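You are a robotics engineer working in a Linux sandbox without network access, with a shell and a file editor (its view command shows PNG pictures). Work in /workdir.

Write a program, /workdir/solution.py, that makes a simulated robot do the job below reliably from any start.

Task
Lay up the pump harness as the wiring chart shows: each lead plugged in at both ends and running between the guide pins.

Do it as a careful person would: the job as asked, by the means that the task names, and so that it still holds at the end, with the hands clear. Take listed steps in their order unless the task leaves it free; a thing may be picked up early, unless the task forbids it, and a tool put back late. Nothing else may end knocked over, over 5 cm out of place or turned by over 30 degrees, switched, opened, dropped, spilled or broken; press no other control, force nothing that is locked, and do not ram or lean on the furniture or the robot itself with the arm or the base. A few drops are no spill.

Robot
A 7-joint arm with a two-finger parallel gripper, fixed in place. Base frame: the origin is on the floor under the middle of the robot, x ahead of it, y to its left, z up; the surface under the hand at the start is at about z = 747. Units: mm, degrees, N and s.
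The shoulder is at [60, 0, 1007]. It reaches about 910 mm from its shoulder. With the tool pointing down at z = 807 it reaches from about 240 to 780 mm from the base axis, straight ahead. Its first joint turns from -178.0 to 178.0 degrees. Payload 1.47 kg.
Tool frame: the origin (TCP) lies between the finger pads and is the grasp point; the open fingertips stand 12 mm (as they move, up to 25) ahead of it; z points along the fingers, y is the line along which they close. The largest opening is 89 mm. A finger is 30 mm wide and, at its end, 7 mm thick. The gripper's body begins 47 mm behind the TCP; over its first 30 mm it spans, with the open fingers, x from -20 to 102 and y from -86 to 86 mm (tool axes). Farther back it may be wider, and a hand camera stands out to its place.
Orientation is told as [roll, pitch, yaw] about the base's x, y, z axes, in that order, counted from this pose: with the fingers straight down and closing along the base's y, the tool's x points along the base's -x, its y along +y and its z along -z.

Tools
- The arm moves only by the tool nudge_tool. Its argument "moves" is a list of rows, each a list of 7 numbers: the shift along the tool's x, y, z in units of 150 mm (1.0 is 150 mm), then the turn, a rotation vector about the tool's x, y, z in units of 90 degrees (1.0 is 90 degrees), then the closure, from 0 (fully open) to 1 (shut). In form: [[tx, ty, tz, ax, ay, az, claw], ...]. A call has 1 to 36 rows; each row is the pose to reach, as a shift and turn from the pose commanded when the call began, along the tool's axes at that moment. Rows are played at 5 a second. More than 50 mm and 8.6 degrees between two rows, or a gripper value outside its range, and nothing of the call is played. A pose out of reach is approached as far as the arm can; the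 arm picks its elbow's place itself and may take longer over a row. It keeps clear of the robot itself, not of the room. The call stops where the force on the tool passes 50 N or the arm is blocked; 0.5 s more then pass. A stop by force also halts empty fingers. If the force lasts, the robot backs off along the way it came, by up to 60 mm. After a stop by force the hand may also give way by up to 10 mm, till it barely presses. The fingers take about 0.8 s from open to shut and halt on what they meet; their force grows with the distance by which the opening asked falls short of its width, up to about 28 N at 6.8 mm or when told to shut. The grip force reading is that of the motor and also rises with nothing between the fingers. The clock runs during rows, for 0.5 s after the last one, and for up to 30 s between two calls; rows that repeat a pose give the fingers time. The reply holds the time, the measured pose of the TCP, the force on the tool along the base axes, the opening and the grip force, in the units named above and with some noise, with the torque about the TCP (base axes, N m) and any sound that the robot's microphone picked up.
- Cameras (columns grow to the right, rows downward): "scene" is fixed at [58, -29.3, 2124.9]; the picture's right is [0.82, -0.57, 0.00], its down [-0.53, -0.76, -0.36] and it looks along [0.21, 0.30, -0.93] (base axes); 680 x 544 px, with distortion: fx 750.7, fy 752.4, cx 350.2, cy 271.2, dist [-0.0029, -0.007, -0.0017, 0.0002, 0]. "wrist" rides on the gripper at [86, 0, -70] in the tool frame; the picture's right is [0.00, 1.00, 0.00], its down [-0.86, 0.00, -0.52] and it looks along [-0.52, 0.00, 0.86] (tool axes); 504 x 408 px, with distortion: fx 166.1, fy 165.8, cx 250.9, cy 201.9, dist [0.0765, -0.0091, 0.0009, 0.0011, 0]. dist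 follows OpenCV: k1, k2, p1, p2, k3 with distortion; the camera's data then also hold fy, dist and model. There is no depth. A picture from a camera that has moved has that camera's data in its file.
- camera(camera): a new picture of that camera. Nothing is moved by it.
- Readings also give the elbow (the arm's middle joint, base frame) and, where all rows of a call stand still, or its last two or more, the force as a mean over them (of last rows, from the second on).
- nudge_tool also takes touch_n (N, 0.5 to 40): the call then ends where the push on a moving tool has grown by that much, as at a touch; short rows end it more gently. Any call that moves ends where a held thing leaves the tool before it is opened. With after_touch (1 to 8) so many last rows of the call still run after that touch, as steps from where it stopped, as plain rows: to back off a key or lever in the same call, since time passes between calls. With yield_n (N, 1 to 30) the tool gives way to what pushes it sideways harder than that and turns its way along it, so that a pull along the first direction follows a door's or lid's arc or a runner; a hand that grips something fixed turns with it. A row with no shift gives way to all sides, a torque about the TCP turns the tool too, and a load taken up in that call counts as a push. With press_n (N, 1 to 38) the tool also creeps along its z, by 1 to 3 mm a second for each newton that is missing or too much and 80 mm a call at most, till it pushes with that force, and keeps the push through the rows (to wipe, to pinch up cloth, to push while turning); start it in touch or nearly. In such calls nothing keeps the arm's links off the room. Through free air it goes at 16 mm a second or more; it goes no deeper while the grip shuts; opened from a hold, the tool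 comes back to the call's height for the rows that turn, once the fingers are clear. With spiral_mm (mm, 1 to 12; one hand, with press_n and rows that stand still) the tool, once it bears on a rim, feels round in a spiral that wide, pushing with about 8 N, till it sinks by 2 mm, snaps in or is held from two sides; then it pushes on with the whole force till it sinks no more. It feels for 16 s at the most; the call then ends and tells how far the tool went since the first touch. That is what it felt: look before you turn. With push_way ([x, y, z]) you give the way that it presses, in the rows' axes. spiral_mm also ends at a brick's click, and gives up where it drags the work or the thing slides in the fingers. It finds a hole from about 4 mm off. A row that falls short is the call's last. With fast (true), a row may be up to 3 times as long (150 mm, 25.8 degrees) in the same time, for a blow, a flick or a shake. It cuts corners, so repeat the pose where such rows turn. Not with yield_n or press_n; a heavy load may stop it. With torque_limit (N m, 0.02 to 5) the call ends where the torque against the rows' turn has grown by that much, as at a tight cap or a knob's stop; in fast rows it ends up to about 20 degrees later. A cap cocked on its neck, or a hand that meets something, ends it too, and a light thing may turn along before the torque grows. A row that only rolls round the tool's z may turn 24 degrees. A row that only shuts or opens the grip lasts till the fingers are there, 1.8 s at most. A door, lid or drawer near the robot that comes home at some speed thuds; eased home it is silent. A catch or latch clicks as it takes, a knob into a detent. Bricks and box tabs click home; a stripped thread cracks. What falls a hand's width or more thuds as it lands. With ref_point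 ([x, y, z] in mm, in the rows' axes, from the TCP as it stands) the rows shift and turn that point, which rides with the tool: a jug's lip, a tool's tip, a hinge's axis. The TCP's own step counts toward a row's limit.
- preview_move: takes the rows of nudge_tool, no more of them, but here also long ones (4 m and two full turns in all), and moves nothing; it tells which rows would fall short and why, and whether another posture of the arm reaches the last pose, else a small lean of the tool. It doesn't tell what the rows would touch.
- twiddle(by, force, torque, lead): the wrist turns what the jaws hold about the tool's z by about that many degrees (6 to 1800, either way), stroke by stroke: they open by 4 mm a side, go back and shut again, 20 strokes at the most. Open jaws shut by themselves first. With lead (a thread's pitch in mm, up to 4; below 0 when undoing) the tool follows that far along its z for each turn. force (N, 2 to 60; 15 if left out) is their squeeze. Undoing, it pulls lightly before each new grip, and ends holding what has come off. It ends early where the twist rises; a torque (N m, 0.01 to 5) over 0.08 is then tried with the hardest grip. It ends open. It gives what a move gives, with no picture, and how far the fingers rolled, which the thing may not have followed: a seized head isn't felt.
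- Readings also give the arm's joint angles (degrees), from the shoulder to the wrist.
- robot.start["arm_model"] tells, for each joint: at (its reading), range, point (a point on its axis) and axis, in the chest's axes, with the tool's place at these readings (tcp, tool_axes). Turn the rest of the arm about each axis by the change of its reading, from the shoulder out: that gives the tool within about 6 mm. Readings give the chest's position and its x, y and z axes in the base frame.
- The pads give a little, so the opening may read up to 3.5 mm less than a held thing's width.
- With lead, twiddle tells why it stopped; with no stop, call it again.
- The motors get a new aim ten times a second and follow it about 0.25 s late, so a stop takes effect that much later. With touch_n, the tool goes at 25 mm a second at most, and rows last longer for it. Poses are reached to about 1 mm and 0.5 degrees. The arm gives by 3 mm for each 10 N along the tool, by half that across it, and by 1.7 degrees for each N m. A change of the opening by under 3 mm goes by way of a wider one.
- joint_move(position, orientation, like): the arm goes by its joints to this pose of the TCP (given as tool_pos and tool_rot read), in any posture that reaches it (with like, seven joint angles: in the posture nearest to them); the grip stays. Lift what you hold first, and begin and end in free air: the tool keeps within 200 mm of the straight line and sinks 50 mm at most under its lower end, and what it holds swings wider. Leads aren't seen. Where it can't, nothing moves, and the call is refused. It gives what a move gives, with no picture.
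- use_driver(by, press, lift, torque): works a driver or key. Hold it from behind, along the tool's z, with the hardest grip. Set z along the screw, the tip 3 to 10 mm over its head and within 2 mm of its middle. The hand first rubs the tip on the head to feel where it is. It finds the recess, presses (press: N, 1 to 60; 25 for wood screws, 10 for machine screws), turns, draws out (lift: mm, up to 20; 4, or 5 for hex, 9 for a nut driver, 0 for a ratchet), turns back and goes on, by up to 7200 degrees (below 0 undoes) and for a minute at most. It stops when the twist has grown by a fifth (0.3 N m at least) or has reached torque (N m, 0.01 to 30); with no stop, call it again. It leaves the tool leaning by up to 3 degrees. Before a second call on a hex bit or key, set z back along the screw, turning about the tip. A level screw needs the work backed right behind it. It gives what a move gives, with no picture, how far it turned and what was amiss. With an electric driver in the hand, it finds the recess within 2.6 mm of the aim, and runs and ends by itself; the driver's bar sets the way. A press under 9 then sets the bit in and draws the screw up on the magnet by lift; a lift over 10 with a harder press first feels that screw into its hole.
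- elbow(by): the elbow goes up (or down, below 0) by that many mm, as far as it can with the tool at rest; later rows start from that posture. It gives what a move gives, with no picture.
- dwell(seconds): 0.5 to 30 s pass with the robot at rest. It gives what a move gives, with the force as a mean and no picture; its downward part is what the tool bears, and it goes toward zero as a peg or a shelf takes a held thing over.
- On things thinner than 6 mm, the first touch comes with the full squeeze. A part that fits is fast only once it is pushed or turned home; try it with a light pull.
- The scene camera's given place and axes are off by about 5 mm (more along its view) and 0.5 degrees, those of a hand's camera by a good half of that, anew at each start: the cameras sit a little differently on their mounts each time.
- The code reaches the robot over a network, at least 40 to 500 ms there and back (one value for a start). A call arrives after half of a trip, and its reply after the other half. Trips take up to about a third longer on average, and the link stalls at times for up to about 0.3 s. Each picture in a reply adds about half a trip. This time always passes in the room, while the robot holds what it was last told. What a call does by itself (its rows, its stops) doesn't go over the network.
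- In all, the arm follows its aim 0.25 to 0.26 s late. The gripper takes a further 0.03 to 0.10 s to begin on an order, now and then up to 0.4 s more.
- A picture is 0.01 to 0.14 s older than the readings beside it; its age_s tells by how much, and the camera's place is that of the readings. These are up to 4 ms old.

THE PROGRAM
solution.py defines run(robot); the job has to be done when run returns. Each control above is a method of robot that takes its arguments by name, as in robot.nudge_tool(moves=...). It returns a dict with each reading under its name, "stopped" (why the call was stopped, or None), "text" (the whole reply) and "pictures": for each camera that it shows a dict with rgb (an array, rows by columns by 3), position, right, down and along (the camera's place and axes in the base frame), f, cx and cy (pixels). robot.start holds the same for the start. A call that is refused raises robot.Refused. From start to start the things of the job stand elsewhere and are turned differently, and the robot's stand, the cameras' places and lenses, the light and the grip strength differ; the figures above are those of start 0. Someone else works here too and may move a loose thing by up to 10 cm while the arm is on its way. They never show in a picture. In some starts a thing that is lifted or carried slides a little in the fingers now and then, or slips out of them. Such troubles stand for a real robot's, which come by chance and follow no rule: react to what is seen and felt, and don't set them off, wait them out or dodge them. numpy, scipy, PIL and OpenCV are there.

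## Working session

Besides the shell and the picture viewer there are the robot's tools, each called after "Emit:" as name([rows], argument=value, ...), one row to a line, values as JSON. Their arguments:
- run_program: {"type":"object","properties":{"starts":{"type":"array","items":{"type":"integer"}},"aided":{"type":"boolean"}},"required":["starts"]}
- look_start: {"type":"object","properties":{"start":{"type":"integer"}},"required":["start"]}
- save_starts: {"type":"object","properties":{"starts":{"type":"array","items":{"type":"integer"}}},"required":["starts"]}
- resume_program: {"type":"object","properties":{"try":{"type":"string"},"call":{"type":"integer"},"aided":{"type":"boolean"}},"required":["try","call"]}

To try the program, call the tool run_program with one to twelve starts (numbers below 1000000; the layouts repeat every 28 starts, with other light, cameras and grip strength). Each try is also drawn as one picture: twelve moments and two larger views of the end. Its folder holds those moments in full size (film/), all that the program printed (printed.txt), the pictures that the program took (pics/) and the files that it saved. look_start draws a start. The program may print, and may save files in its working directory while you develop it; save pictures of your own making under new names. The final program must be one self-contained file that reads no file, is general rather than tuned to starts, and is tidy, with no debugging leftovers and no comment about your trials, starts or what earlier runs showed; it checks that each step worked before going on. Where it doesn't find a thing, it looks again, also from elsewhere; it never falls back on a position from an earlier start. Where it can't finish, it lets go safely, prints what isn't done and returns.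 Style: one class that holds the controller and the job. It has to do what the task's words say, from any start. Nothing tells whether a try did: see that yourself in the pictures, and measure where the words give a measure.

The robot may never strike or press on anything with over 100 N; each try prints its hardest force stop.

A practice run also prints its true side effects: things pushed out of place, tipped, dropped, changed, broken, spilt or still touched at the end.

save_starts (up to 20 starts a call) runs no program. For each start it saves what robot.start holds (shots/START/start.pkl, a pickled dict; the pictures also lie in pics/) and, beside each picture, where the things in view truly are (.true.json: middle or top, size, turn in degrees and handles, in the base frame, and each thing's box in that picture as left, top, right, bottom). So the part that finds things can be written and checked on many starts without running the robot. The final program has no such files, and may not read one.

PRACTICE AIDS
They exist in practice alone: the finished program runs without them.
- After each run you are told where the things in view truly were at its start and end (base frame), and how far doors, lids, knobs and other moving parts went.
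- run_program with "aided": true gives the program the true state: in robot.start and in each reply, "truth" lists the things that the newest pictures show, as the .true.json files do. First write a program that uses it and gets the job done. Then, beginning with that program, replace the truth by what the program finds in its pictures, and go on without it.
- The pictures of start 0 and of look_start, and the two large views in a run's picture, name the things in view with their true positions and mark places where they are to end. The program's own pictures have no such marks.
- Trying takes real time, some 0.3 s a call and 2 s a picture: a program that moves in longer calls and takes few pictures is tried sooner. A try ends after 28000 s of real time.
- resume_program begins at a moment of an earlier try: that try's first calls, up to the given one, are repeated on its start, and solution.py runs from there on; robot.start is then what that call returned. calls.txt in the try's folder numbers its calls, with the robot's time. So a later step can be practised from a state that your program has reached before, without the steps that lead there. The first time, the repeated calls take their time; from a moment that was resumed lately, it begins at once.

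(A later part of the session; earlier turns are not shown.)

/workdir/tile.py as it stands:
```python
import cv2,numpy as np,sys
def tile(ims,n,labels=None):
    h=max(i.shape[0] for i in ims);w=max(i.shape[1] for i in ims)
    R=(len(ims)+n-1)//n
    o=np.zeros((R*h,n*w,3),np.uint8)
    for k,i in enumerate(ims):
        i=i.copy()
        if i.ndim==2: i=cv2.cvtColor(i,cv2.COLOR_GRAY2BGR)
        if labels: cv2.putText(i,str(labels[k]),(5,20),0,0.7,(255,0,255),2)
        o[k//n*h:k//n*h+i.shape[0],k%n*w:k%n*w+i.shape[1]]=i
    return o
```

View /workdir/v/sc0.png

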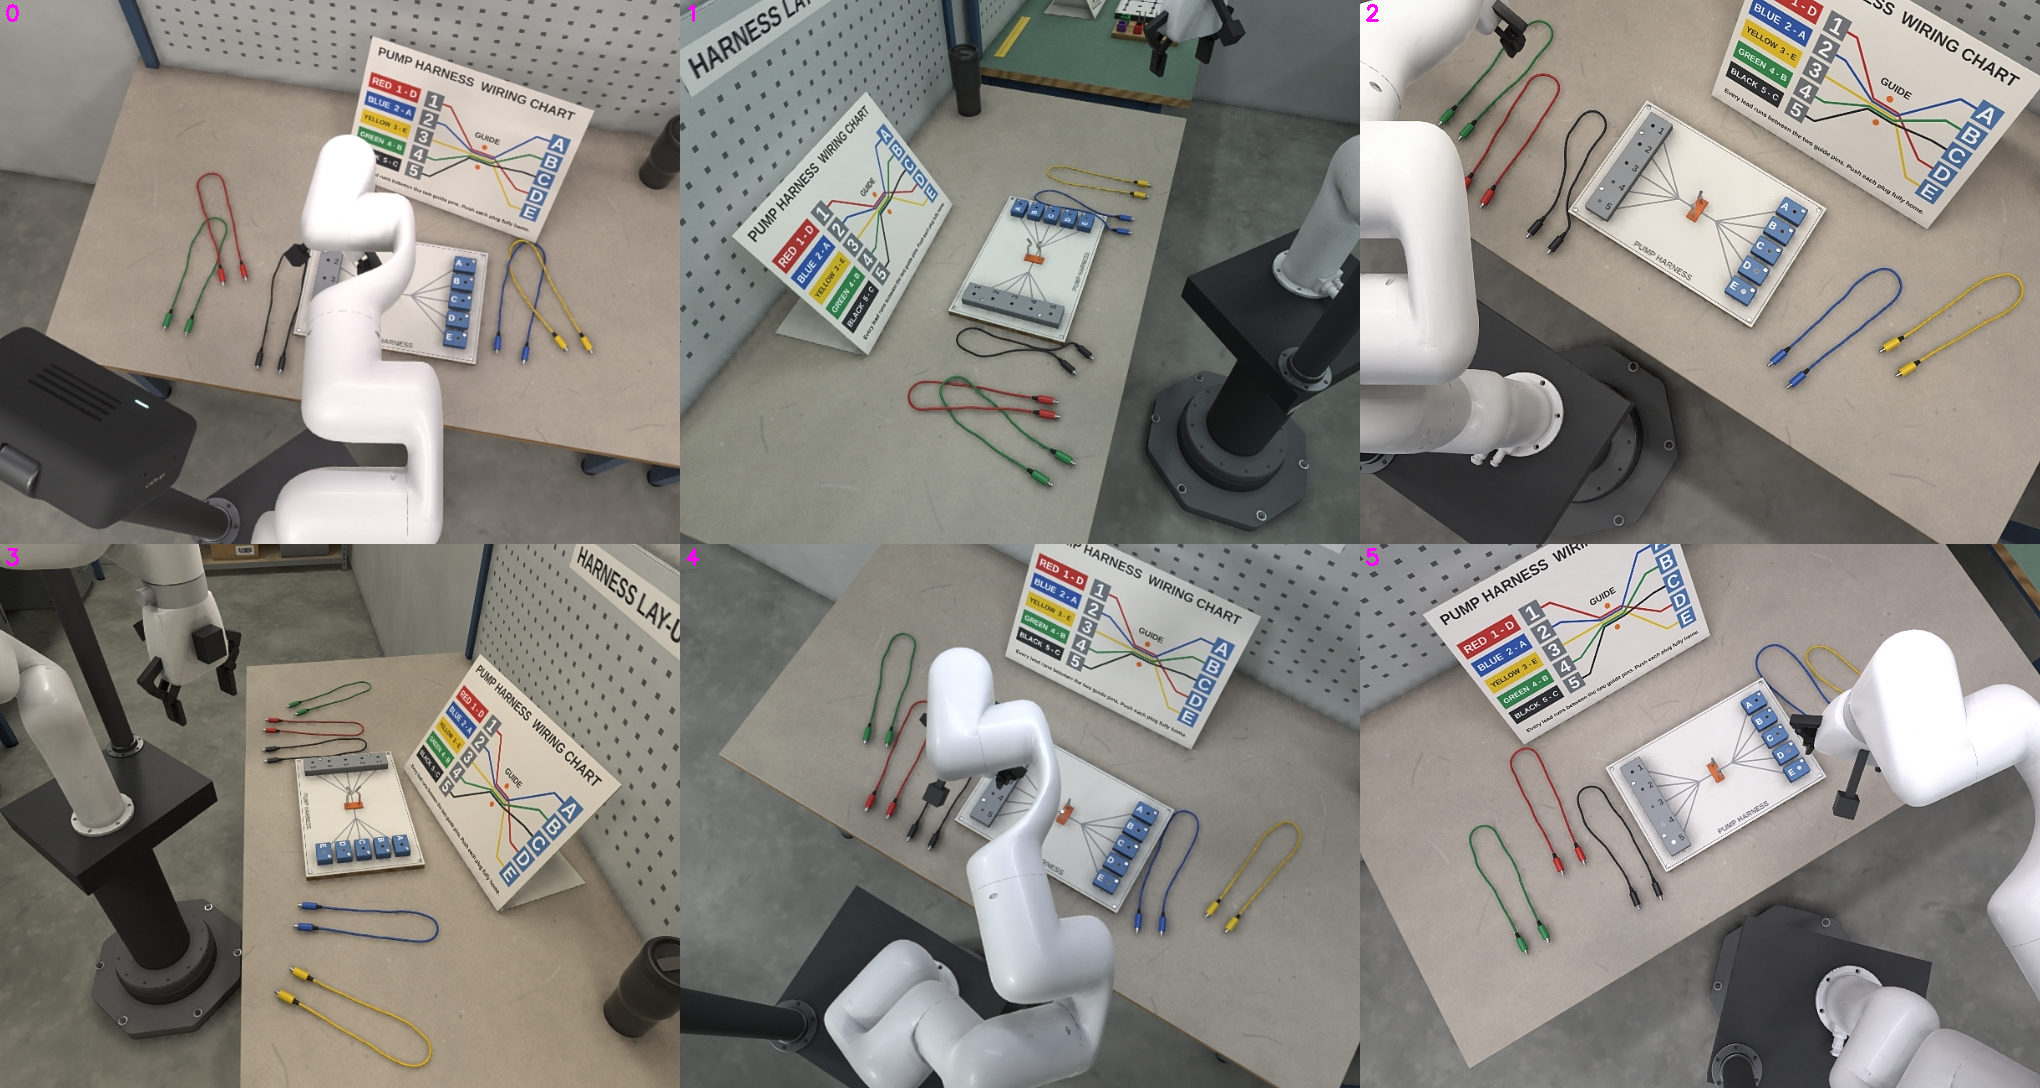

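View /workdir/v/sc6.png

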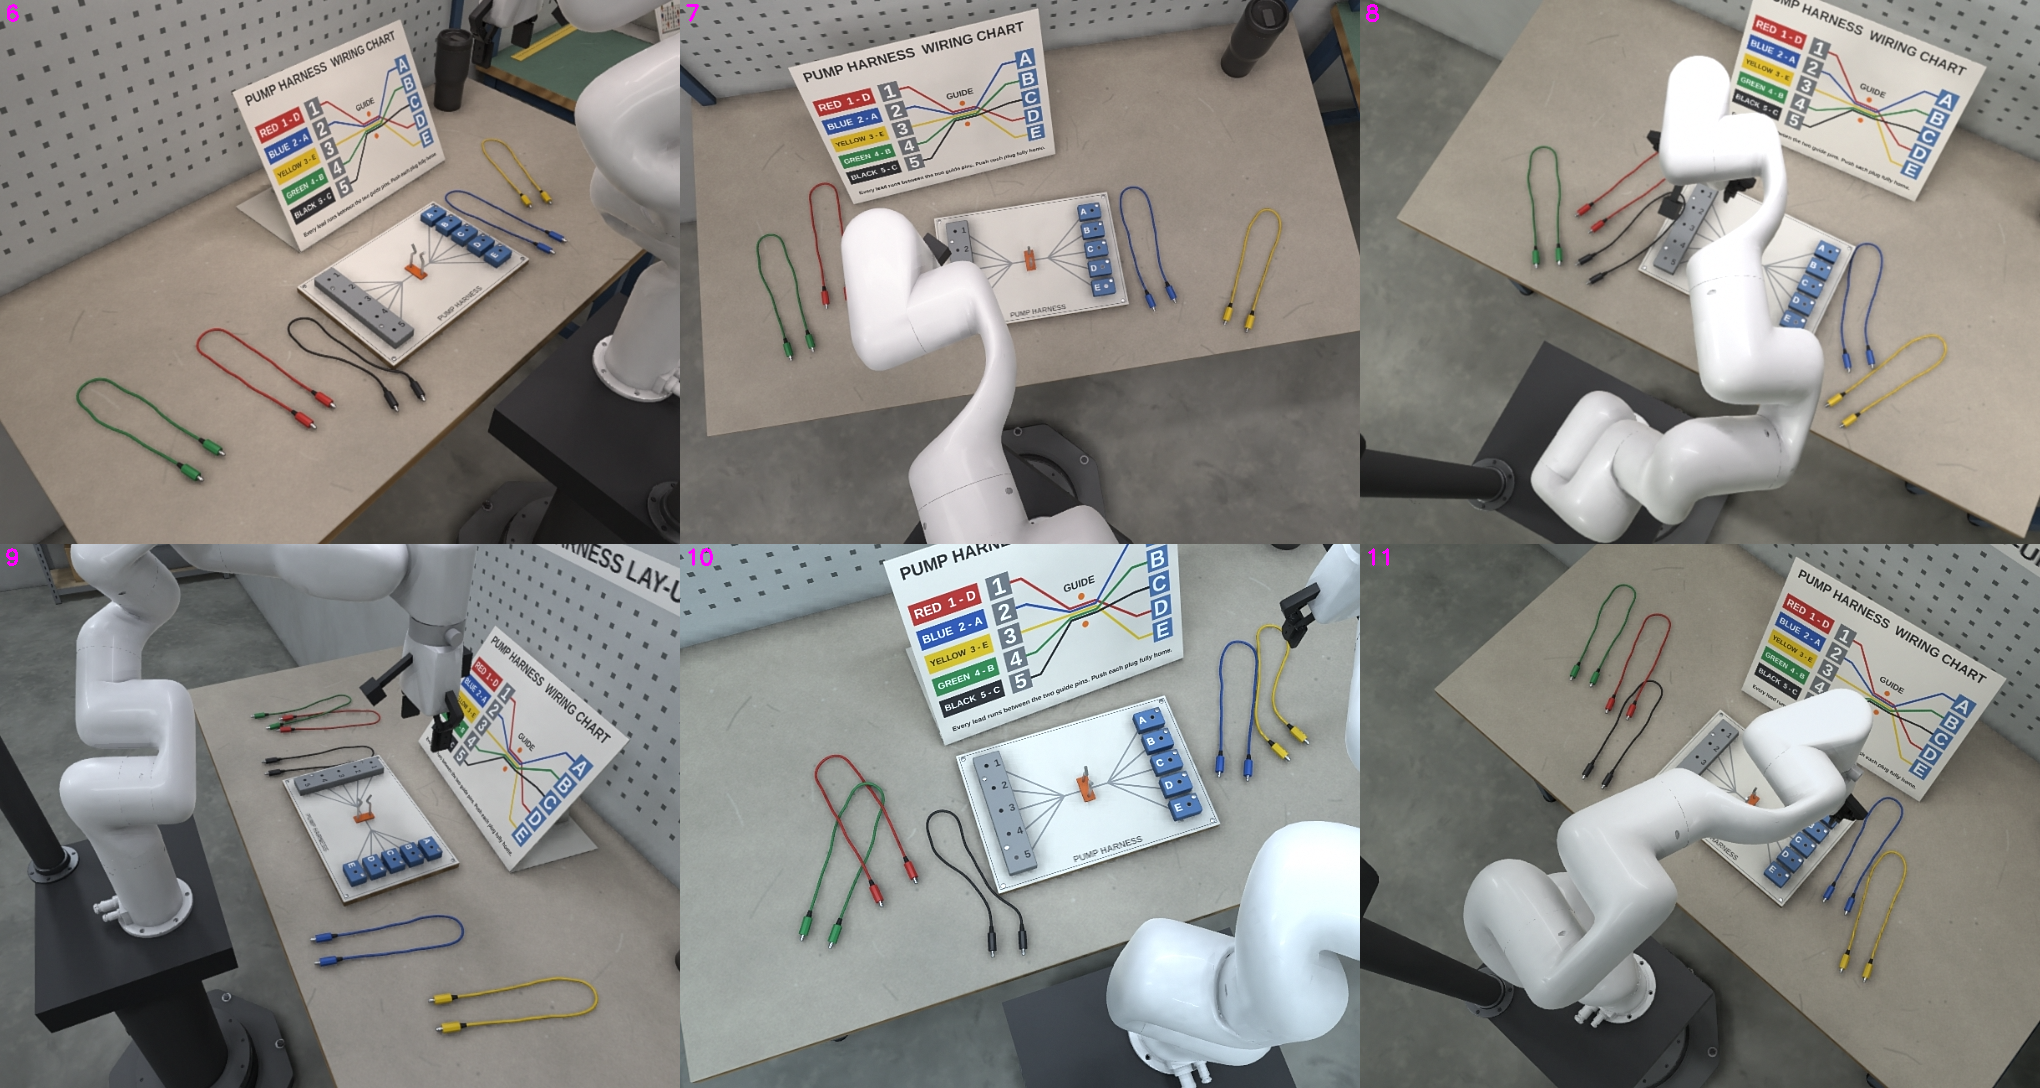

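View /workdir/v/sc12.png

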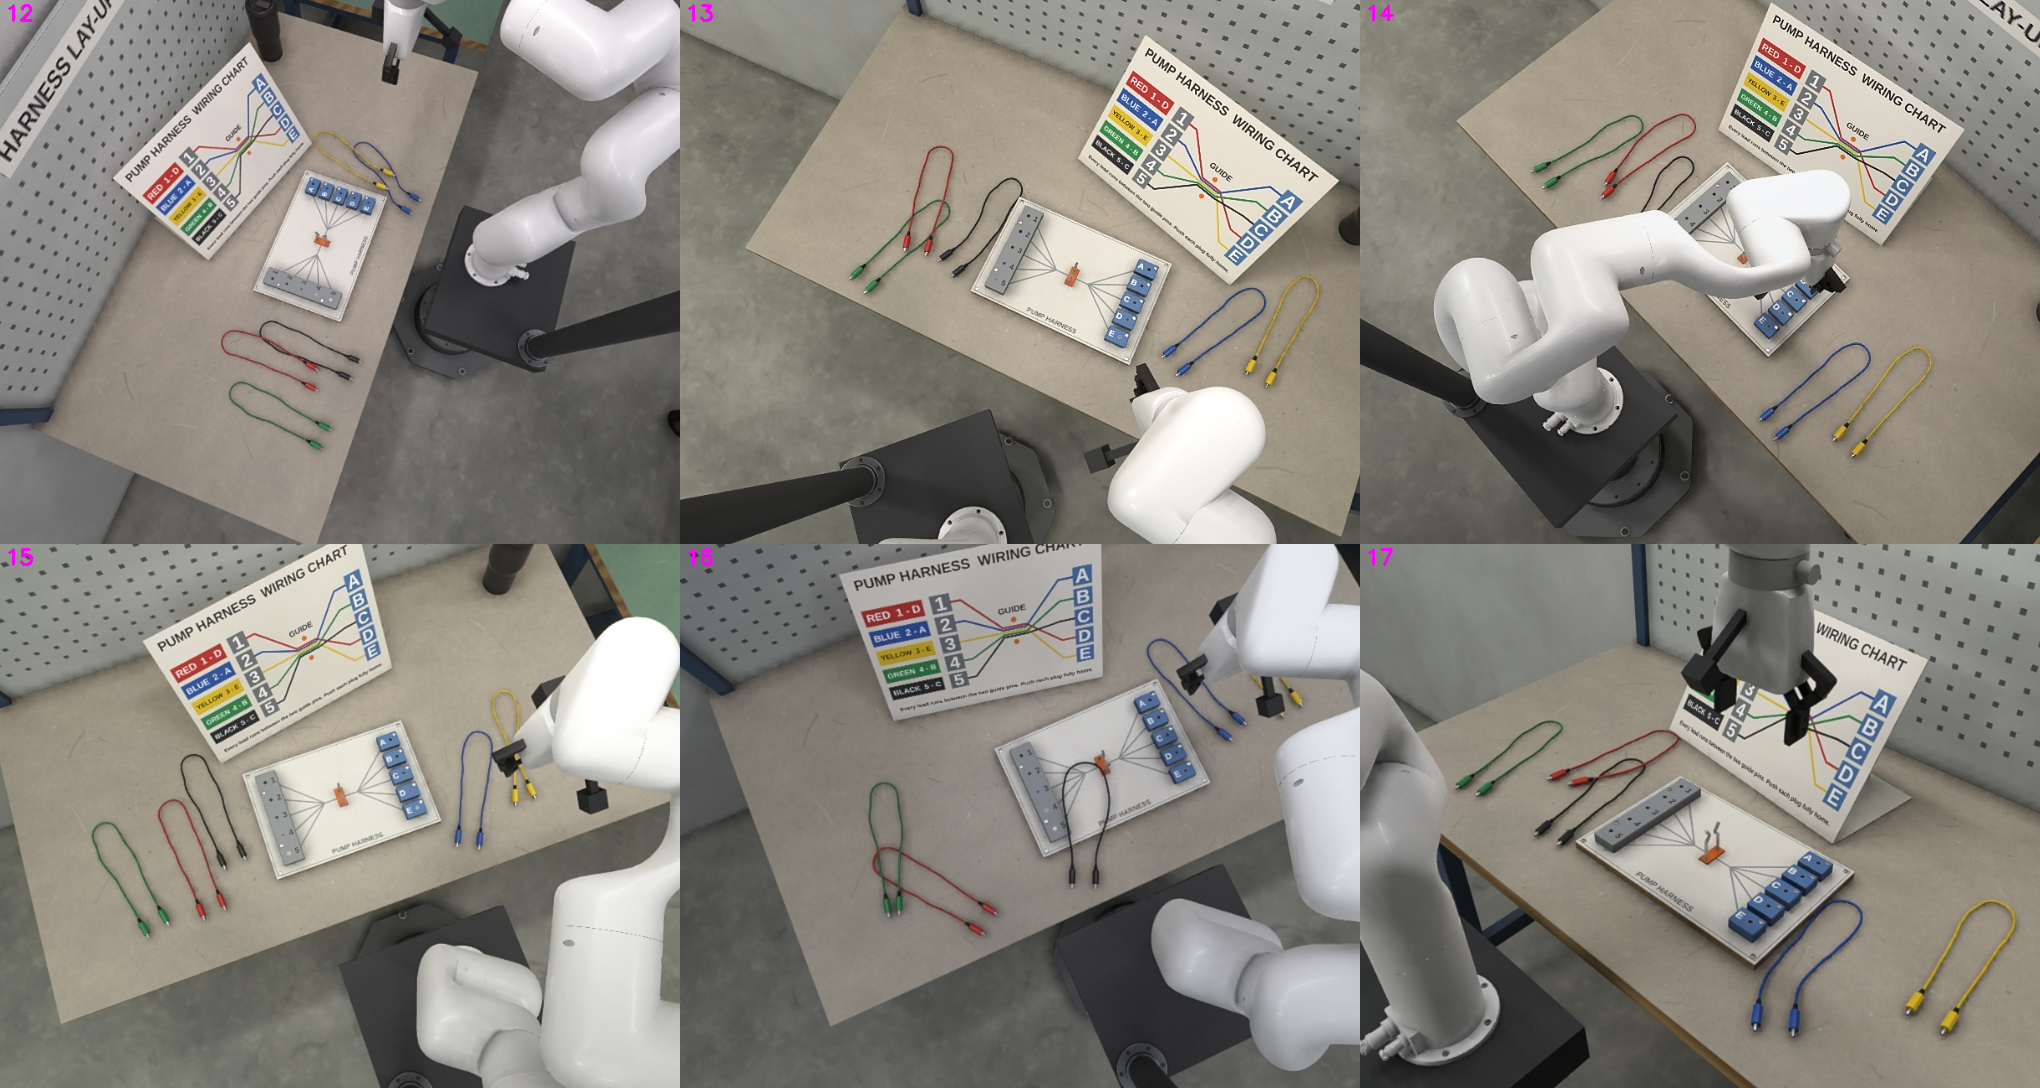

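View /workdir/v/wr0.png

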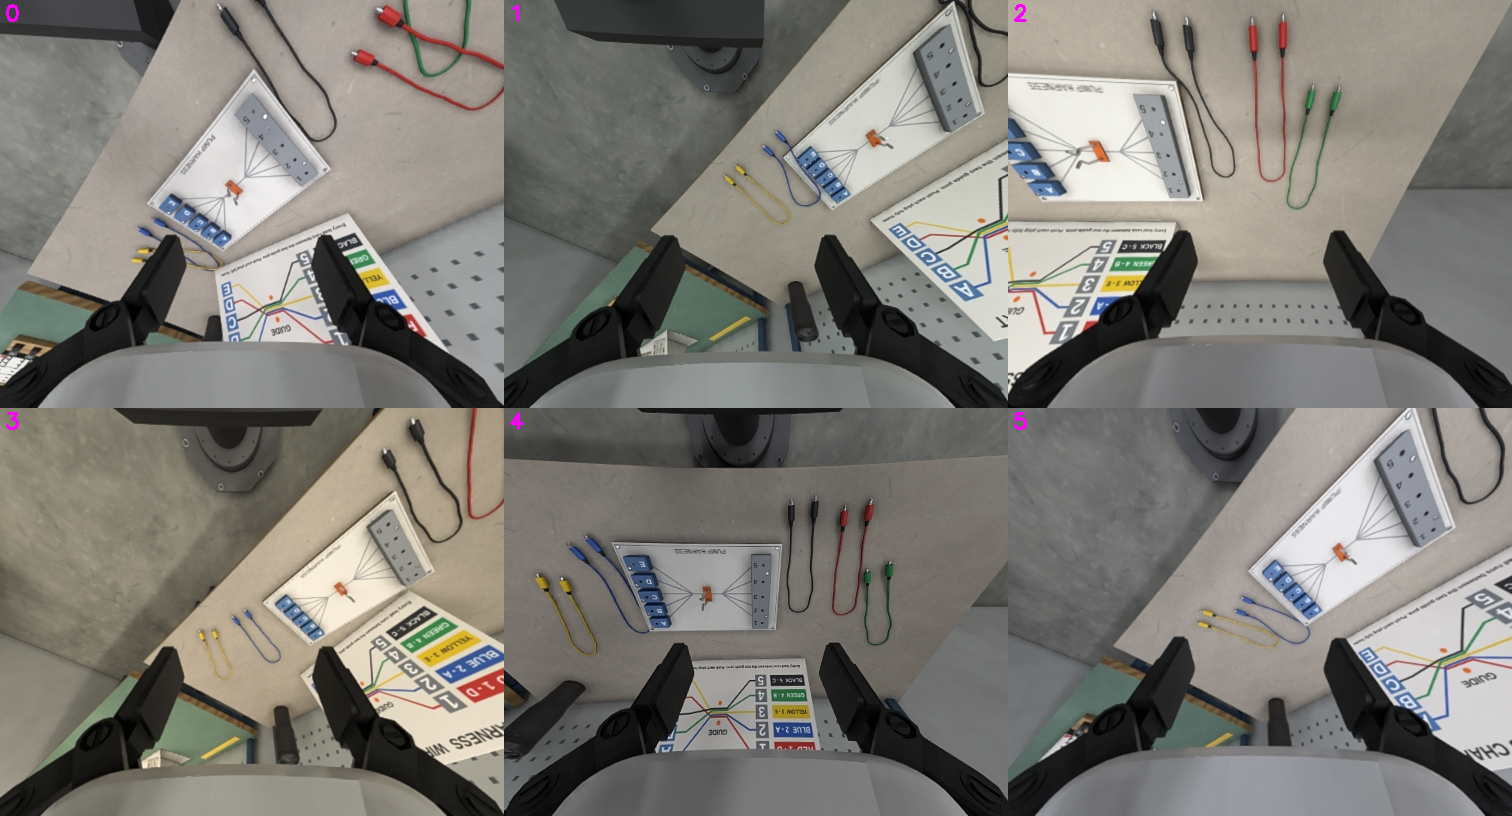

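```bash
cd /workdir; python3 -c "
from tile import *
import pickle
for n,ss in (('a',[18,19,20,21,22,23]),('b',[24,25,26,27,28,29])):
    ims=[pickle.load(open(f'shots/{s}/start.pkl','rb'))['pictures']['scene']['rgb'][:,:,::-1] for s in ss]
    cv2.imwrite(f'v/sc{n}.png',tile(ims,3,ss))
import json
for s in list(range(32))+[56,57]:
    T=json.load(open(f'shots/{s}/pics/000_scene.true.json'))['things']
    print(s,' '.join(f\"{t['name'][:3]}:{t['centre'][0]:.0f},{t['centre'][1]:.0f},{t['centre'][2]:.0f}/{t['yaw']:.0f}/{t['tilt']}\" for t in T if 'lead' not in t['name']))
"
```

```text
0 red:152,562,746/-22/89 red:193,545,746/-18/90 blu:512,140,746/-44/90 blu:542,94,746/-50/90 yel:611,72,746/0/88 yel:650,42,746/-11/90 gre:18,543,746/-50/90 gre:46,509,746/-50/90 bla:122,375,746/-45/90 bla:153,344,746/-45/90 wir:674,487,873/-58/0
1 red:26,611,746/-38/89 red:50,601,746/-38/90 blu:329,264,746/-41/90 blu:363,235,746/-41/90 yel:413,161,746/-46/90 yel:444,130,746/-46/90 gre:-59,668,746/-59/90 gre:-48,622,746/-58/90 bla:89,537,746/-73/90 bla:102,495,746/-73/90
2 red:307,295,746/-86/90 red:310,252,746/-86/90 blu:346,-284,746/-107/90 blu:333,-326,746/-107/90 yel:457,-422,746/-116/90 yel:438,-461,746/-116/90 gre:388,394,746/-94/90 gre:385,350,746/-94/90 bla:311,156,746/-95/90 bla:307,112,746/-95/90
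3 red:116,470,746/-55/90 red:141,433,746/-55/90 blu:564,89,746/-58/90 blu:587,52,746/-58/90 yel:638,-19,746/-80/90 yel:646,-62,746/-80/90 gre:108,557,746/-19/90 gre:150,542,746/-19/90 bla:193,378,746/-40/90 bla:227,350,746/-40/90
4 red:311,285,746/-80/90 red:318,241,746/-80/90 blu:369,-265,746/-67/90 blu:387,-305,746/-67/90 yel:459,-371,746/-100/90 yel:452,-415,746/-100/90 gre:424,369,746/-69/90 gre:439,328,746/-69/90 bla:302,182,746/-83/90 bla:307,138,746/-83/90
5 red:167,576,746/-49/90 red:196,543,746/-49/90 blu:532,128,746/-26/90 blu:571,109,746/-26/90 yel:573,17,746/-25/90 yel:613,-1,746/-25/90 gre:13,600,746/-46/90 gre:43,568,746/-46/90 bla:142,422,746/-53/90 bla:169,387,746/-53/90
6 red:334,433,746/-81/90 red:341,389,746/-81/90 blu:313,-127,746/-85/90 blu:317,-170,746/-85/90 yel:419,-219,746/-118/90 yel:399,-258,746/-118/90 gre:375,596,746/-75/90 gre:386,553,746/-75/90 bla:273,318,746/-109/90 bla:259,276,746/-109/90 wir:714,1,873/-88/0
7 red:185,616,746/-43/90 red:218,586,746/-43/90 blu:551,101,746/-33/90 blu:588,77,746/-33/90 yel:618,-35,746/-74/90 yel:629,-77,746/-74/90 gre:67,609,746/-33/90 gre:104,585,746/-33/90 bla:221,424,746/-36/90 bla:256,398,746/-36/90 wir:588,633,873/-39/0
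8 red:421,279,746/-113/90 red:404,238,746/-113/90 blu:383,-299,746/-54/90 blu:408,-335,746/-54/90 yel:308,-309,746/-119/90 yel:287,-348,746/-119/90 gre:294,312,746/-56/90 gre:319,275,746/-56/90 bla:334,225,746/-122/90 bla:311,188,746/-122/90 wir:821,-77,873/-88/0
9 red:447,457,746/-95/90 red:427,410,746/-105/90 blu:305,-173,746/-101/90 blu:297,-216,746/-101/90 yel:431,-342,746/-104/90 yel:421,-384,746/-104/90 gre:385,494,746/-98/90 gre:407,435,746/-86/90 bla:360,309,746/-97/90 bla:355,265,746/-97/90 wir:779,28,873/-95/0
10 red:367,345,746/-81/88 red:385,288,746/-82/90 blu:404,-215,746/-116/90 blu:384,-254,746/-116/90 yel:396,-313,746/-67/90 yel:413,-354,746/-67/90 gre:351,454,746/-119/90 gre:328,416,746/-123/90 bla:248,204,746/-104/90 bla:237,162,746/-104/90 lid:780,-500,900/-90/0
11 red:453,402,746/-68/90 red:471,360,746/-70/88 blu:441,-173,746/-80/90 blu:448,-216,746/-74/90 yel:359,-273,746/-71/90 yel:374,-315,746/-71/90 gre:459,508,746/-69/90 gre:475,467,746/-69/90 bla:320,335,746/-76/90 bla:331,292,746/-76/90 wir:772,26,873/-84/0
12 red:373,440,746/-97/90 red:388,396,746/-99/88 blu:304,-61,746/-103/90 blu:294,-104,746/-103/90 yel:387,-104,746/-96/91 yel:383,-147,746/-96/90 gre:316,554,746/-96/90 gre:312,510,746/-96/90 bla:307,389,746/-94/90 bla:300,345,746/-92/90
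13 red:108,596,746/-28/88 red:148,572,746/-33/89 blu:537,201,746/-73/90 blu:550,159,746/-73/90 yel:676,120,746/-53/90 yel:702,85,746/-53/90 gre:-6,567,746/-63/90 gre:14,528,746/-62/90 bla:178,541,746/-70/90 bla:192,499,746/-70/90
14 red:392,319,746/-75/90 red:367,298,746/-88/90 blu:284,-249,746/-95/90 blu:280,-293,746/-95/90 yel:359,-367,746/-86/90 yel:362,-411,746/-86/90 gre:301,436,746/-104/90 gre:295,394,746/-96/90 bla:315,210,746/-91/90 bla:315,166,746/-91/90 wir:755,51,873/-82/0
15 red:355,436,746/-84/90 red:360,392,746/-84/90 blu:320,-96,746/-118/90 blu:300,-135,746/-118/90 yel:359,-238,746/69/90 yel:360,-275,747/91/93 gre:359,550,746/-76/90 gre:369,508,746/-76/90 bla:436,368,746/-84/90 bla:441,325,746/-84/90
16 red:242,342,746/-55/90 red:266,306,746/-55/90 blu:386,-245,746/-66/90 blu:404,-286,746/-66/90 yel:389,-366,746/-83/90 yel:394,-410,746/-83/90 gre:348,475,747/-102/88 gre:343,453,746/-111/89 bla:257,140,746/-116/90 bla:238,101,746/-116/90 wir:726,106,873/-101/0
17 red:457,289,746/-95/90 red:470,245,746/-114/89 blu:309,-271,746/-57/90 blu:333,-308,746/-57/90 yel:452,-400,746/-86/90 yel:455,-444,746/-86/90 gre:336,389,746/-73/90 gre:349,347,746/-73/90 bla:352,193,746/-77/90 bla:362,149,746/-76/90 wir:755,32,873/-99/0
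18 red:-24,529,746/-75/90 red:-12,487,746/-75/90 blu:483,213,746/-38/90 blu:517,186,746/-38/90 yel:467,105,746/-18/90 yel:509,91,746/-18/90 gre:3,731,746/-73/90 gre:16,689,746/-73/90 bla:73,544,746/-39/90 bla:107,517,746/-39/90
19 red:327,336,746/-76/90 red:337,294,746/-76/90 blu:272,-153,746/-90/90 blu:271,-197,746/-90/90 yel:290,-380,746/-65/90 yel:308,-420,746/-65/90 gre:405,466,746/-83/90 gre:410,422,746/-83/90 bla:237,134,746/-89/90 bla:237,90,746/-89/90
20 red:440,222,746/-78/90 red:449,179,746/-78/90 blu:317,-323,746/-88/90 blu:318,-367,746/-88/90 yel:399,-470,746/-104/90 yel:388,-513,746/-104/90 gre:439,344,746/-54/90 gre:465,308,746/-54/90 bla:296,46,746/-79/90 bla:305,3,746/-79/90
21 red:47,583,746/-34/89 red:101,557,746/-31/90 blu:452,207,746/-33/90 blu:489,183,746/-33/90 yel:557,83,746/-64/90 yel:577,43,746/-64/90 gre:-44,622,746/-66/90 gre:-31,580,746/-72/90 bla:51,489,746/-72/90 bla:64,447,746/-72/90 wir:448,670,873/-28/0
22 red:217,534,746/-14/90 red:259,523,746/-14/90 blu:581,104,746/-36/90 blu:616,78,746/-36/90 yel:649,-18,746/-44/90 yel:680,-49,746/-45/90 gre:75,556,746/-37/90 gre:110,529,746/-37/90 bla:199,384,746/-45/90 bla:230,353,746/-45/90
23 red:322,391,746/-85/90 red:327,349,746/-86/89 blu:375,-208,746/-98/90 blu:367,-255,746/-107/90 yel:401,-325,746/-66/89 yel:434,-360,746/-66/90 gre:241,512,746/-74/90 gre:253,470,746/-74/90 bla:299,298,746/-66/90 bla:330,262,746/-72/90 wir:710,62,873/-106/0
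24 red:421,324,746/-78/90 red:420,284,746/-74/90 blu:293,-143,746/-85/90 blu:296,-187,746/-85/90 yel:473,-322,746/-124/90 yel:448,-358,746/-125/90 gre:418,473,746/-112/90 gre:396,435,746/-112/90 bla:351,267,746/-94/90 bla:348,223,746/-94/90
25 red:202,601,746/-53/90 red:229,566,746/-53/90 blu:516,218,746/-67/90 blu:534,177,746/-65/90 yel:606,159,746/-53/90 yel:627,119,746/-52/90 gre:62,658,746/-51/90 gre:90,624,746/-51/90 bla:162,530,746/-54/90 bla:188,494,746/-54/90
26 red:68,637,746/-59/90 red:91,599,746/-59/90 blu:277,202,746/-31/90 blu:314,179,746/-31/90 yel:505,115,746/-35/90 yel:541,90,746/-35/90 gre:-32,550,746/-56/90 gre:-7,514,746/-56/90 bla:27,483,746/-27/90 bla:66,463,746/-27/90
27 red:197,519,746/-43/90 red:229,489,746/-43/90 blu:485,103,746/-47/90 blu:515,71,746/-47/90 yel:612,33,746/-65/90 yel:631,-7,746/-65/90 gre:56,554,746/-37/90 gre:91,527,746/-37/90 bla:169,446,746/-71/90 bla:183,405,746/-71/90 wir:702,471,873/-53/0
28 red:152,562,746/-22/89 red:193,545,746/-18/90 blu:512,140,746/-44/90 blu:542,94,746/-50/90 yel:611,72,746/0/88 yel:650,42,746/-11/90 gre:18,543,746/-50/90 gre:46,509,746/-50/90 bla:122,375,746/-45/90 bla:153,344,746/-45/90
29 red:26,611,746/-38/89 red:50,601,746/-38/90 blu:329,264,746/-41/90 blu:363,235,746/-41/90 yel:413,161,746/-46/90 yel:444,130,746/-46/90 gre:-59,668,746/-59/90 gre:-48,622,746/-58/90 bla:89,537,746/-73/90 bla:102,495,746/-73/90
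30 red:307,295,746/-86/90 red:310,252,746/-86/90 blu:346,-284,746/-107/90 blu:333,-326,746/-107/90 yel:457,-422,746/-116/90 yel:438,-461,746/-116/90 gre:388,394,746/-94/90 gre:385,350,746/-94/90 bla:311,156,746/-95/90 bla:307,112,746/-95/90
31 red:116,470,746/-55/90 red:141,433,746/-55/90 blu:564,89,746/-58/90 blu:587,52,746/-58/90 yel:638,-19,746/-80/90 yel:646,-62,746/-80/90 gre:108,557,746/-19/90 gre:150,542,746/-19/90 bla:193,378,746/-40/90 bla:227,350,746/-40/90 wir:716,481,873/-33/0
56 red:152,562,746/-22/89 red:193,545,746/-18/90 blu:512,140,746/-44/90 blu:542,94,746/-50/90 yel:611,72,746/0/88 yel:650,42,746/-11/90 gre:18,543,746/-50/90 gre:46,509,746/-50/90 bla:122,375,746/-45/90 bla:153,344,746/-45/90
57 red:26,611,746/-38/89 red:50,601,746/-38/90 blu:329,264,746/-41/90 blu:363,235,746/-41/90 yel:413,161,746/-46/90 yel:444,130,746/-46/90 gre:-59,668,746/-59/90 gre:-48,622,746/-58/90 bla:89,537,746/-73/90 bla:102,495,746/-73/90
```

View /workdir/v/sca.png

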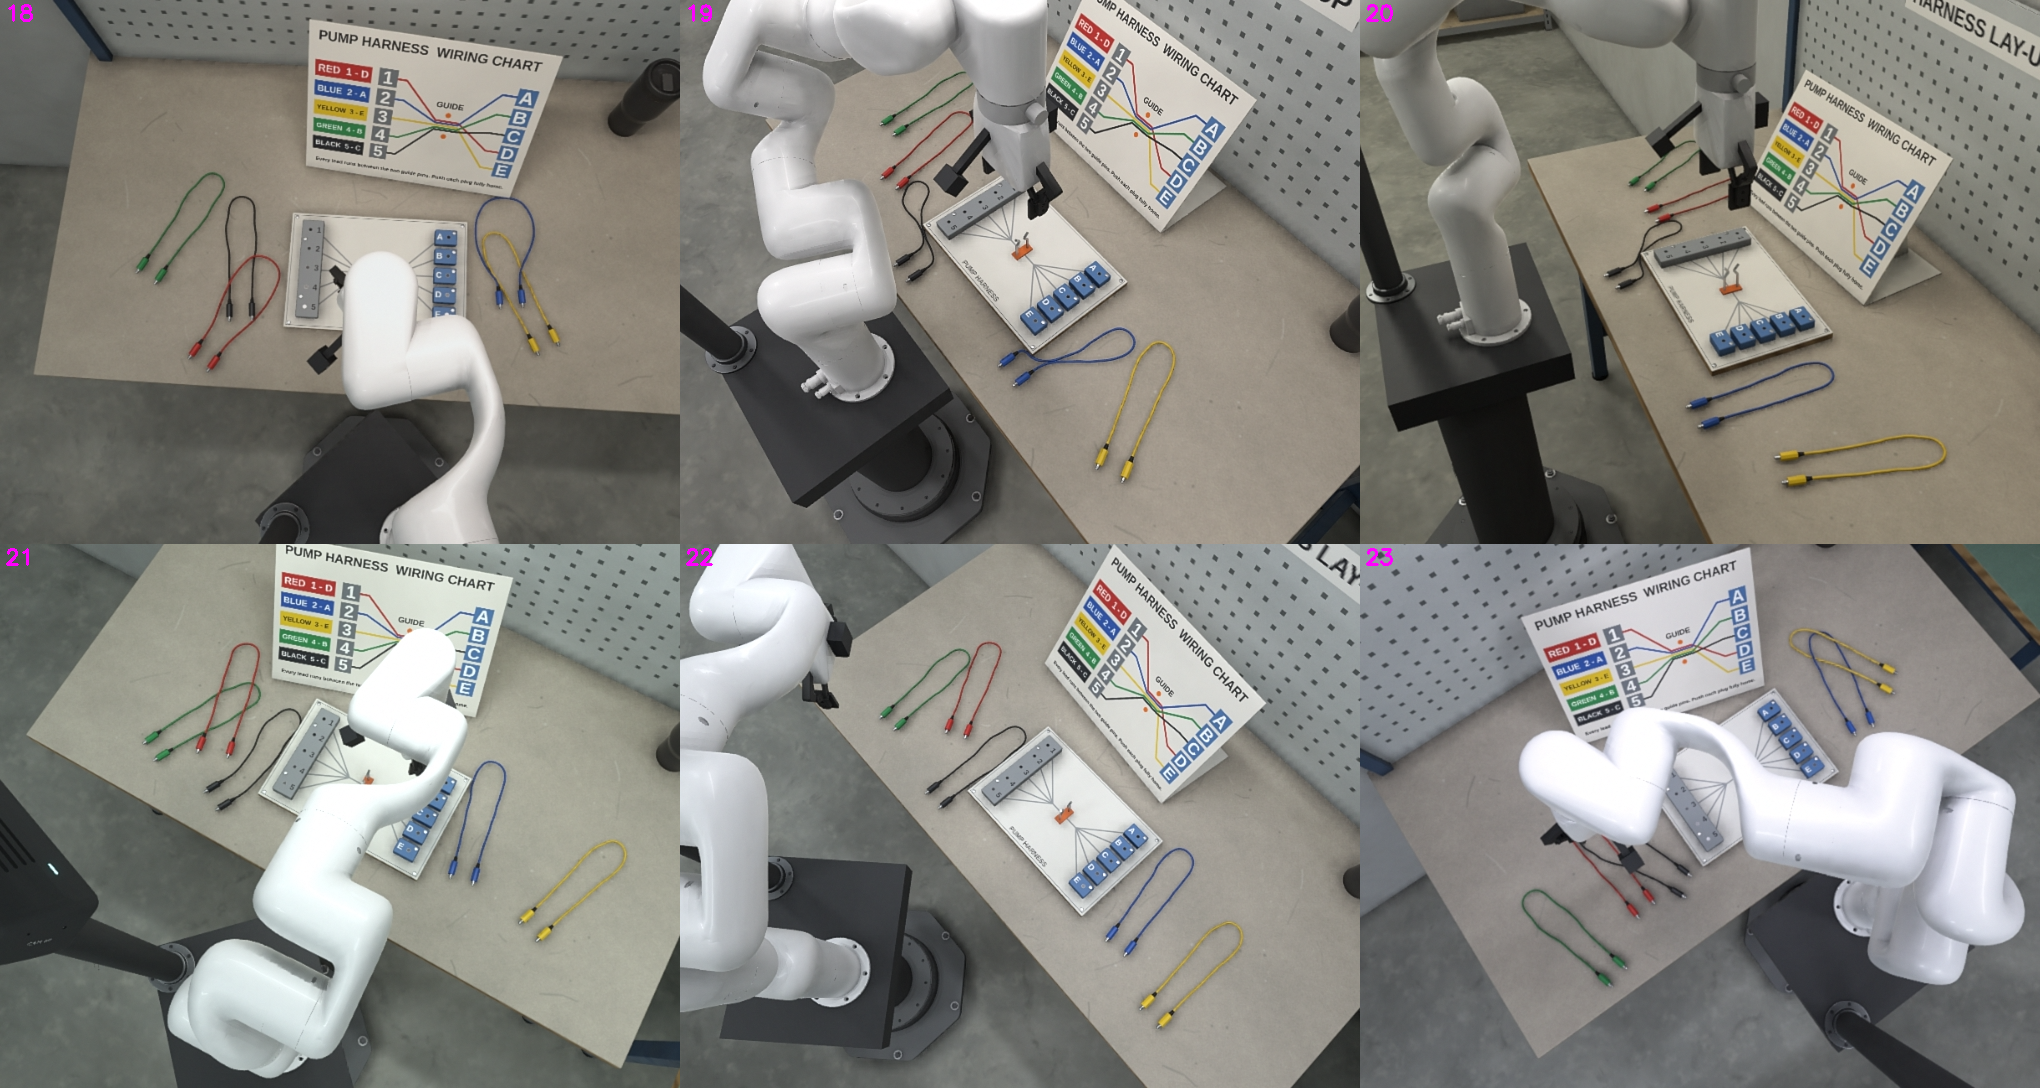

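View /workdir/v/scb.png

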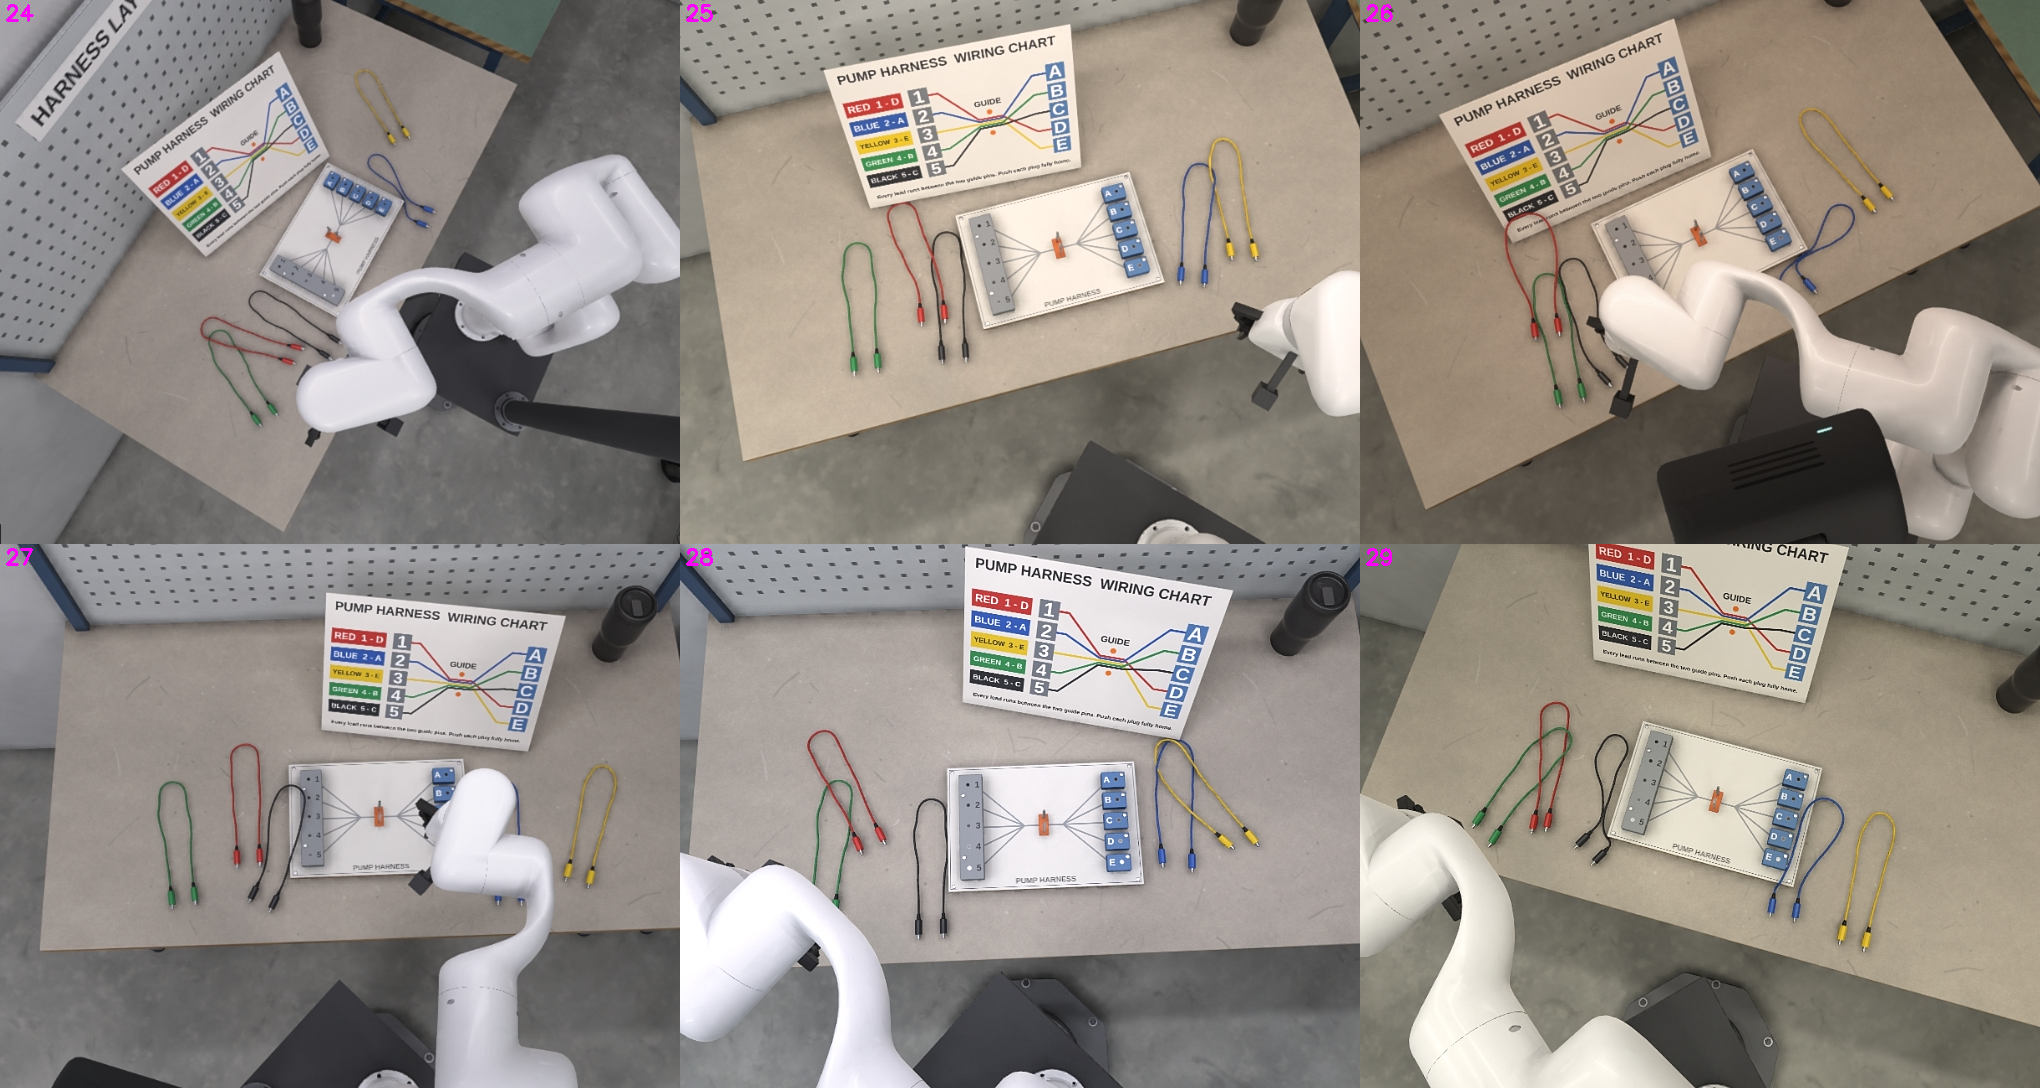

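```bash
cd /workdir; cat > lib0.py <<'E'
import numpy as np, cv2, pickle, time
from scipy.spatial.transform import Rotation as Rot
R0=np.diag([-1.,1,-1])
def unit(v):
    v=np.asarray(v,float);return v/np.linalg.norm(v)
def rot_of(r): return Rot.from_euler('xyz',r,degrees=True).as_matrix()@R0
def rpy_of(R): return Rot.from_matrix(R@R0).as_euler('xyz',degrees=True)
def hand(az,lean):
    """az: heading of -tool x when upright; lean>0: fingers point back against the heading"""
    return rot_of([0,lean,az])
class Cam:
    def __init__(s,p):
        s.rgb=p.get('rgb');s.o=np.array(p['position'],float)
        A=np.array([p['right'],p['down'],p['along']],float);u,_,v=np.linalg.svd(A);s.A=u@v
        s.K=np.array([[p['f'],0,p['cx']],[0,p.get('fy',p['f']),p['cy']],[0,0,1.]]);s.d=np.array(p.get('dist',np.zeros(5)),float)
    def proj(s,P):
        P=np.asarray(P,float);q=(P-s.o)@s.A.T
        x=q[...,0]/q[...,2];y=q[...,1]/q[...,2];r=x*x+y*y;k1,k2,p1,p2,k3=s.d
        g=1+r*(k1+r*(k2+r*k3))
        return np.stack([s.K[0,0]*(x*g+2*p1*x*y+p2*(r+2*x*x))+s.K[0,2],s.K[1,1]*(y*g+p1*(r+2*y*y)+2*p2*x*y)+s.K[1,2]],-1)
    def ray(s,uv):
        uv=np.asarray(uv,float);n=cv2.undistortPointsIter(uv.reshape(-1,1,2),s.K,s.d,None,None,(3,40,1e-6)).reshape(-1,2)
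        r=np.c_[n,np.ones(len(n))]@s.A
        return (r/np.linalg.norm(r,axis=1)[:,None]).reshape(uv.shape[:-1]+(3,))
    def at(s,uv,z):
        r=s.ray(uv);return s.o+r*((z-s.o[2])/r[...,2])[...,None]
class Arm:
    def __init__(s,robot):
        s.r=robot;s.take(robot.start,True);s.claw=0.;s.n=0;s.t0=time.time()
    def take(s,rep,reset):
        s.last=rep;s.mp=np.array(rep['tool_pos'],float);s.mR=rot_of(rep['tool_rot'])
        if reset: s.p=s.mp.copy();s.R=s.mR.copy()
    def rows(s,way,step=40,turn=7.5):
        out=[];p,R,c=s.p,s.R,s.claw
        for w in way:
            p1=p if w[0] is None else np.array(w[0],float);R1=R if w[1] is None else w[1];c1=c if len(w)<3 else w[2]
            rv=Rot.from_matrix(R.T@R1).as_rotvec()
            n=max(1,int(np.ceil(np.linalg.norm(p1-p)/step)),int(np.ceil(np.degrees(np.linalg.norm(rv))/turn)))
            for k in range(1,n+1): out.append((p+(p1-p)*k/n,R@Rot.from_rotvec(rv*k/n).as_matrix(),c1))
            p,R,c=p1,R1,c1
        return out
    def rel(s,ch):
        return [[*map(float,s.R.T@(p-s.p)/150),*map(float,Rot.from_matrix(s.R.T@R).as_rotvec(degrees=True)/90),float(c)] for p,R,c in ch]
    def go(s,*way,step=40,turn=7.5,**kw):
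        rows=s.rows(way,step,turn)
        for i in range(0,len(rows),36):
            ch=rows[i:i+36];t=time.time()
            rep=s.r.nudge_tool(moves=s.rel(ch),**kw)
            s.p,s.R,s.claw=ch[-1]
            s.take(rep,bool(rep['stopped']) or 'press_n' in kw)
            print('GO',len(ch),kw,'real %.1f'%(time.time()-t),'want',np.round(ch[-1][0],1),np.round(rpy_of(ch[-1][1]),1),'|',rep['text'].replace('\n',' ; '),list(rep.get('pictures',{})))
            if rep['stopped']: break
        return rep
    def snap(s,cam='wrist',tag=''):
        t=time.time();rep=s.r.camera(camera=cam);s.n+=1
        pickle.dump(rep,open(f'p{s.n:02d}_{cam}{tag}.pkl','wb'));print('snap',s.n,cam,'real %.1f'%(time.time()-t),rep['clock'] if 'clock' in rep else None)
        return rep
    def cam_at(s,o,az,pitch):
        """put the camera at o, looking along heading az, pitch degrees off straight down"""
        R=hand(az,31.15-pitch);return np.array(o,float)-R@np.array([86,0,-70.]),R
E
python3 -c "
from lib0 import *
S=pickle.load(open('shots/4/start.pkl','rb'));c=Cam(S['pictures']['wrist'])
for uv,z in (((202,185),757),((108,135),752),((277,135),752),((270,221),752),((147,222),752),((257,185),770),((146,190),770)): print(c.at(uv,z))
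print(hand(0,31.15)@[-0.52,0,0.86])
"
```

```text
[476.14815034 -51.09506828 757.        ]
[ 367.39545444 -223.62625399  752.        ]
[362.18192373 123.81841572 752.        ]
[591.32798426 123.3115429  752.        ]
[ 593.20961336 -220.4440447   752.        ]
[469.67012856  83.37665472 770.        ]
[ 483.85430219 -179.08705357  770.        ]
[ 1.63204257e-04  0.00000000e+00 -1.00498755e+00]
```

```bash
cd /workdir; cat > e1.py <<'E'
def run(robot):
    a=Arm(robot)
    print(robot.start.get('truth'))
    a.go(a.cam_at([430,-50,1000],0,10));a.snap();a.snap('scene')
    a.go(a.cam_at([430,-50,920],0,20));a.snap()
    a.go(a.cam_at([430,83,900],0,20));a.snap()
    a.go(a.cam_at([430,-179,900],0,20));a.snap()
    a.go(([476,-150,860],hand(90,0)));a.snap()
    a.go(([476,-130,835],hand(90,-25)));a.snap()
    a.go(([476,-110,830],hand(90,-50)));a.snap()
    a.go(([420,-50,900],hand(0,-20)))
    a.go(([410,-50,830],hand(0,-40)));a.snap()
    a.go(([380,160,900],hand(0,0)))
    a.go(([330,160,800],hand(0,0)));a.snap()
    a.go(([305,182,775],hand(7,0)));a.snap()
    a.go((None,None,0.6));a.snap()
    a.go((None,None,1));a.snap()
    a.go(([305,182,900],hand(7,0),0))
E
cat lib0.py e1.py > solution.py
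```

```text
(no output)
```

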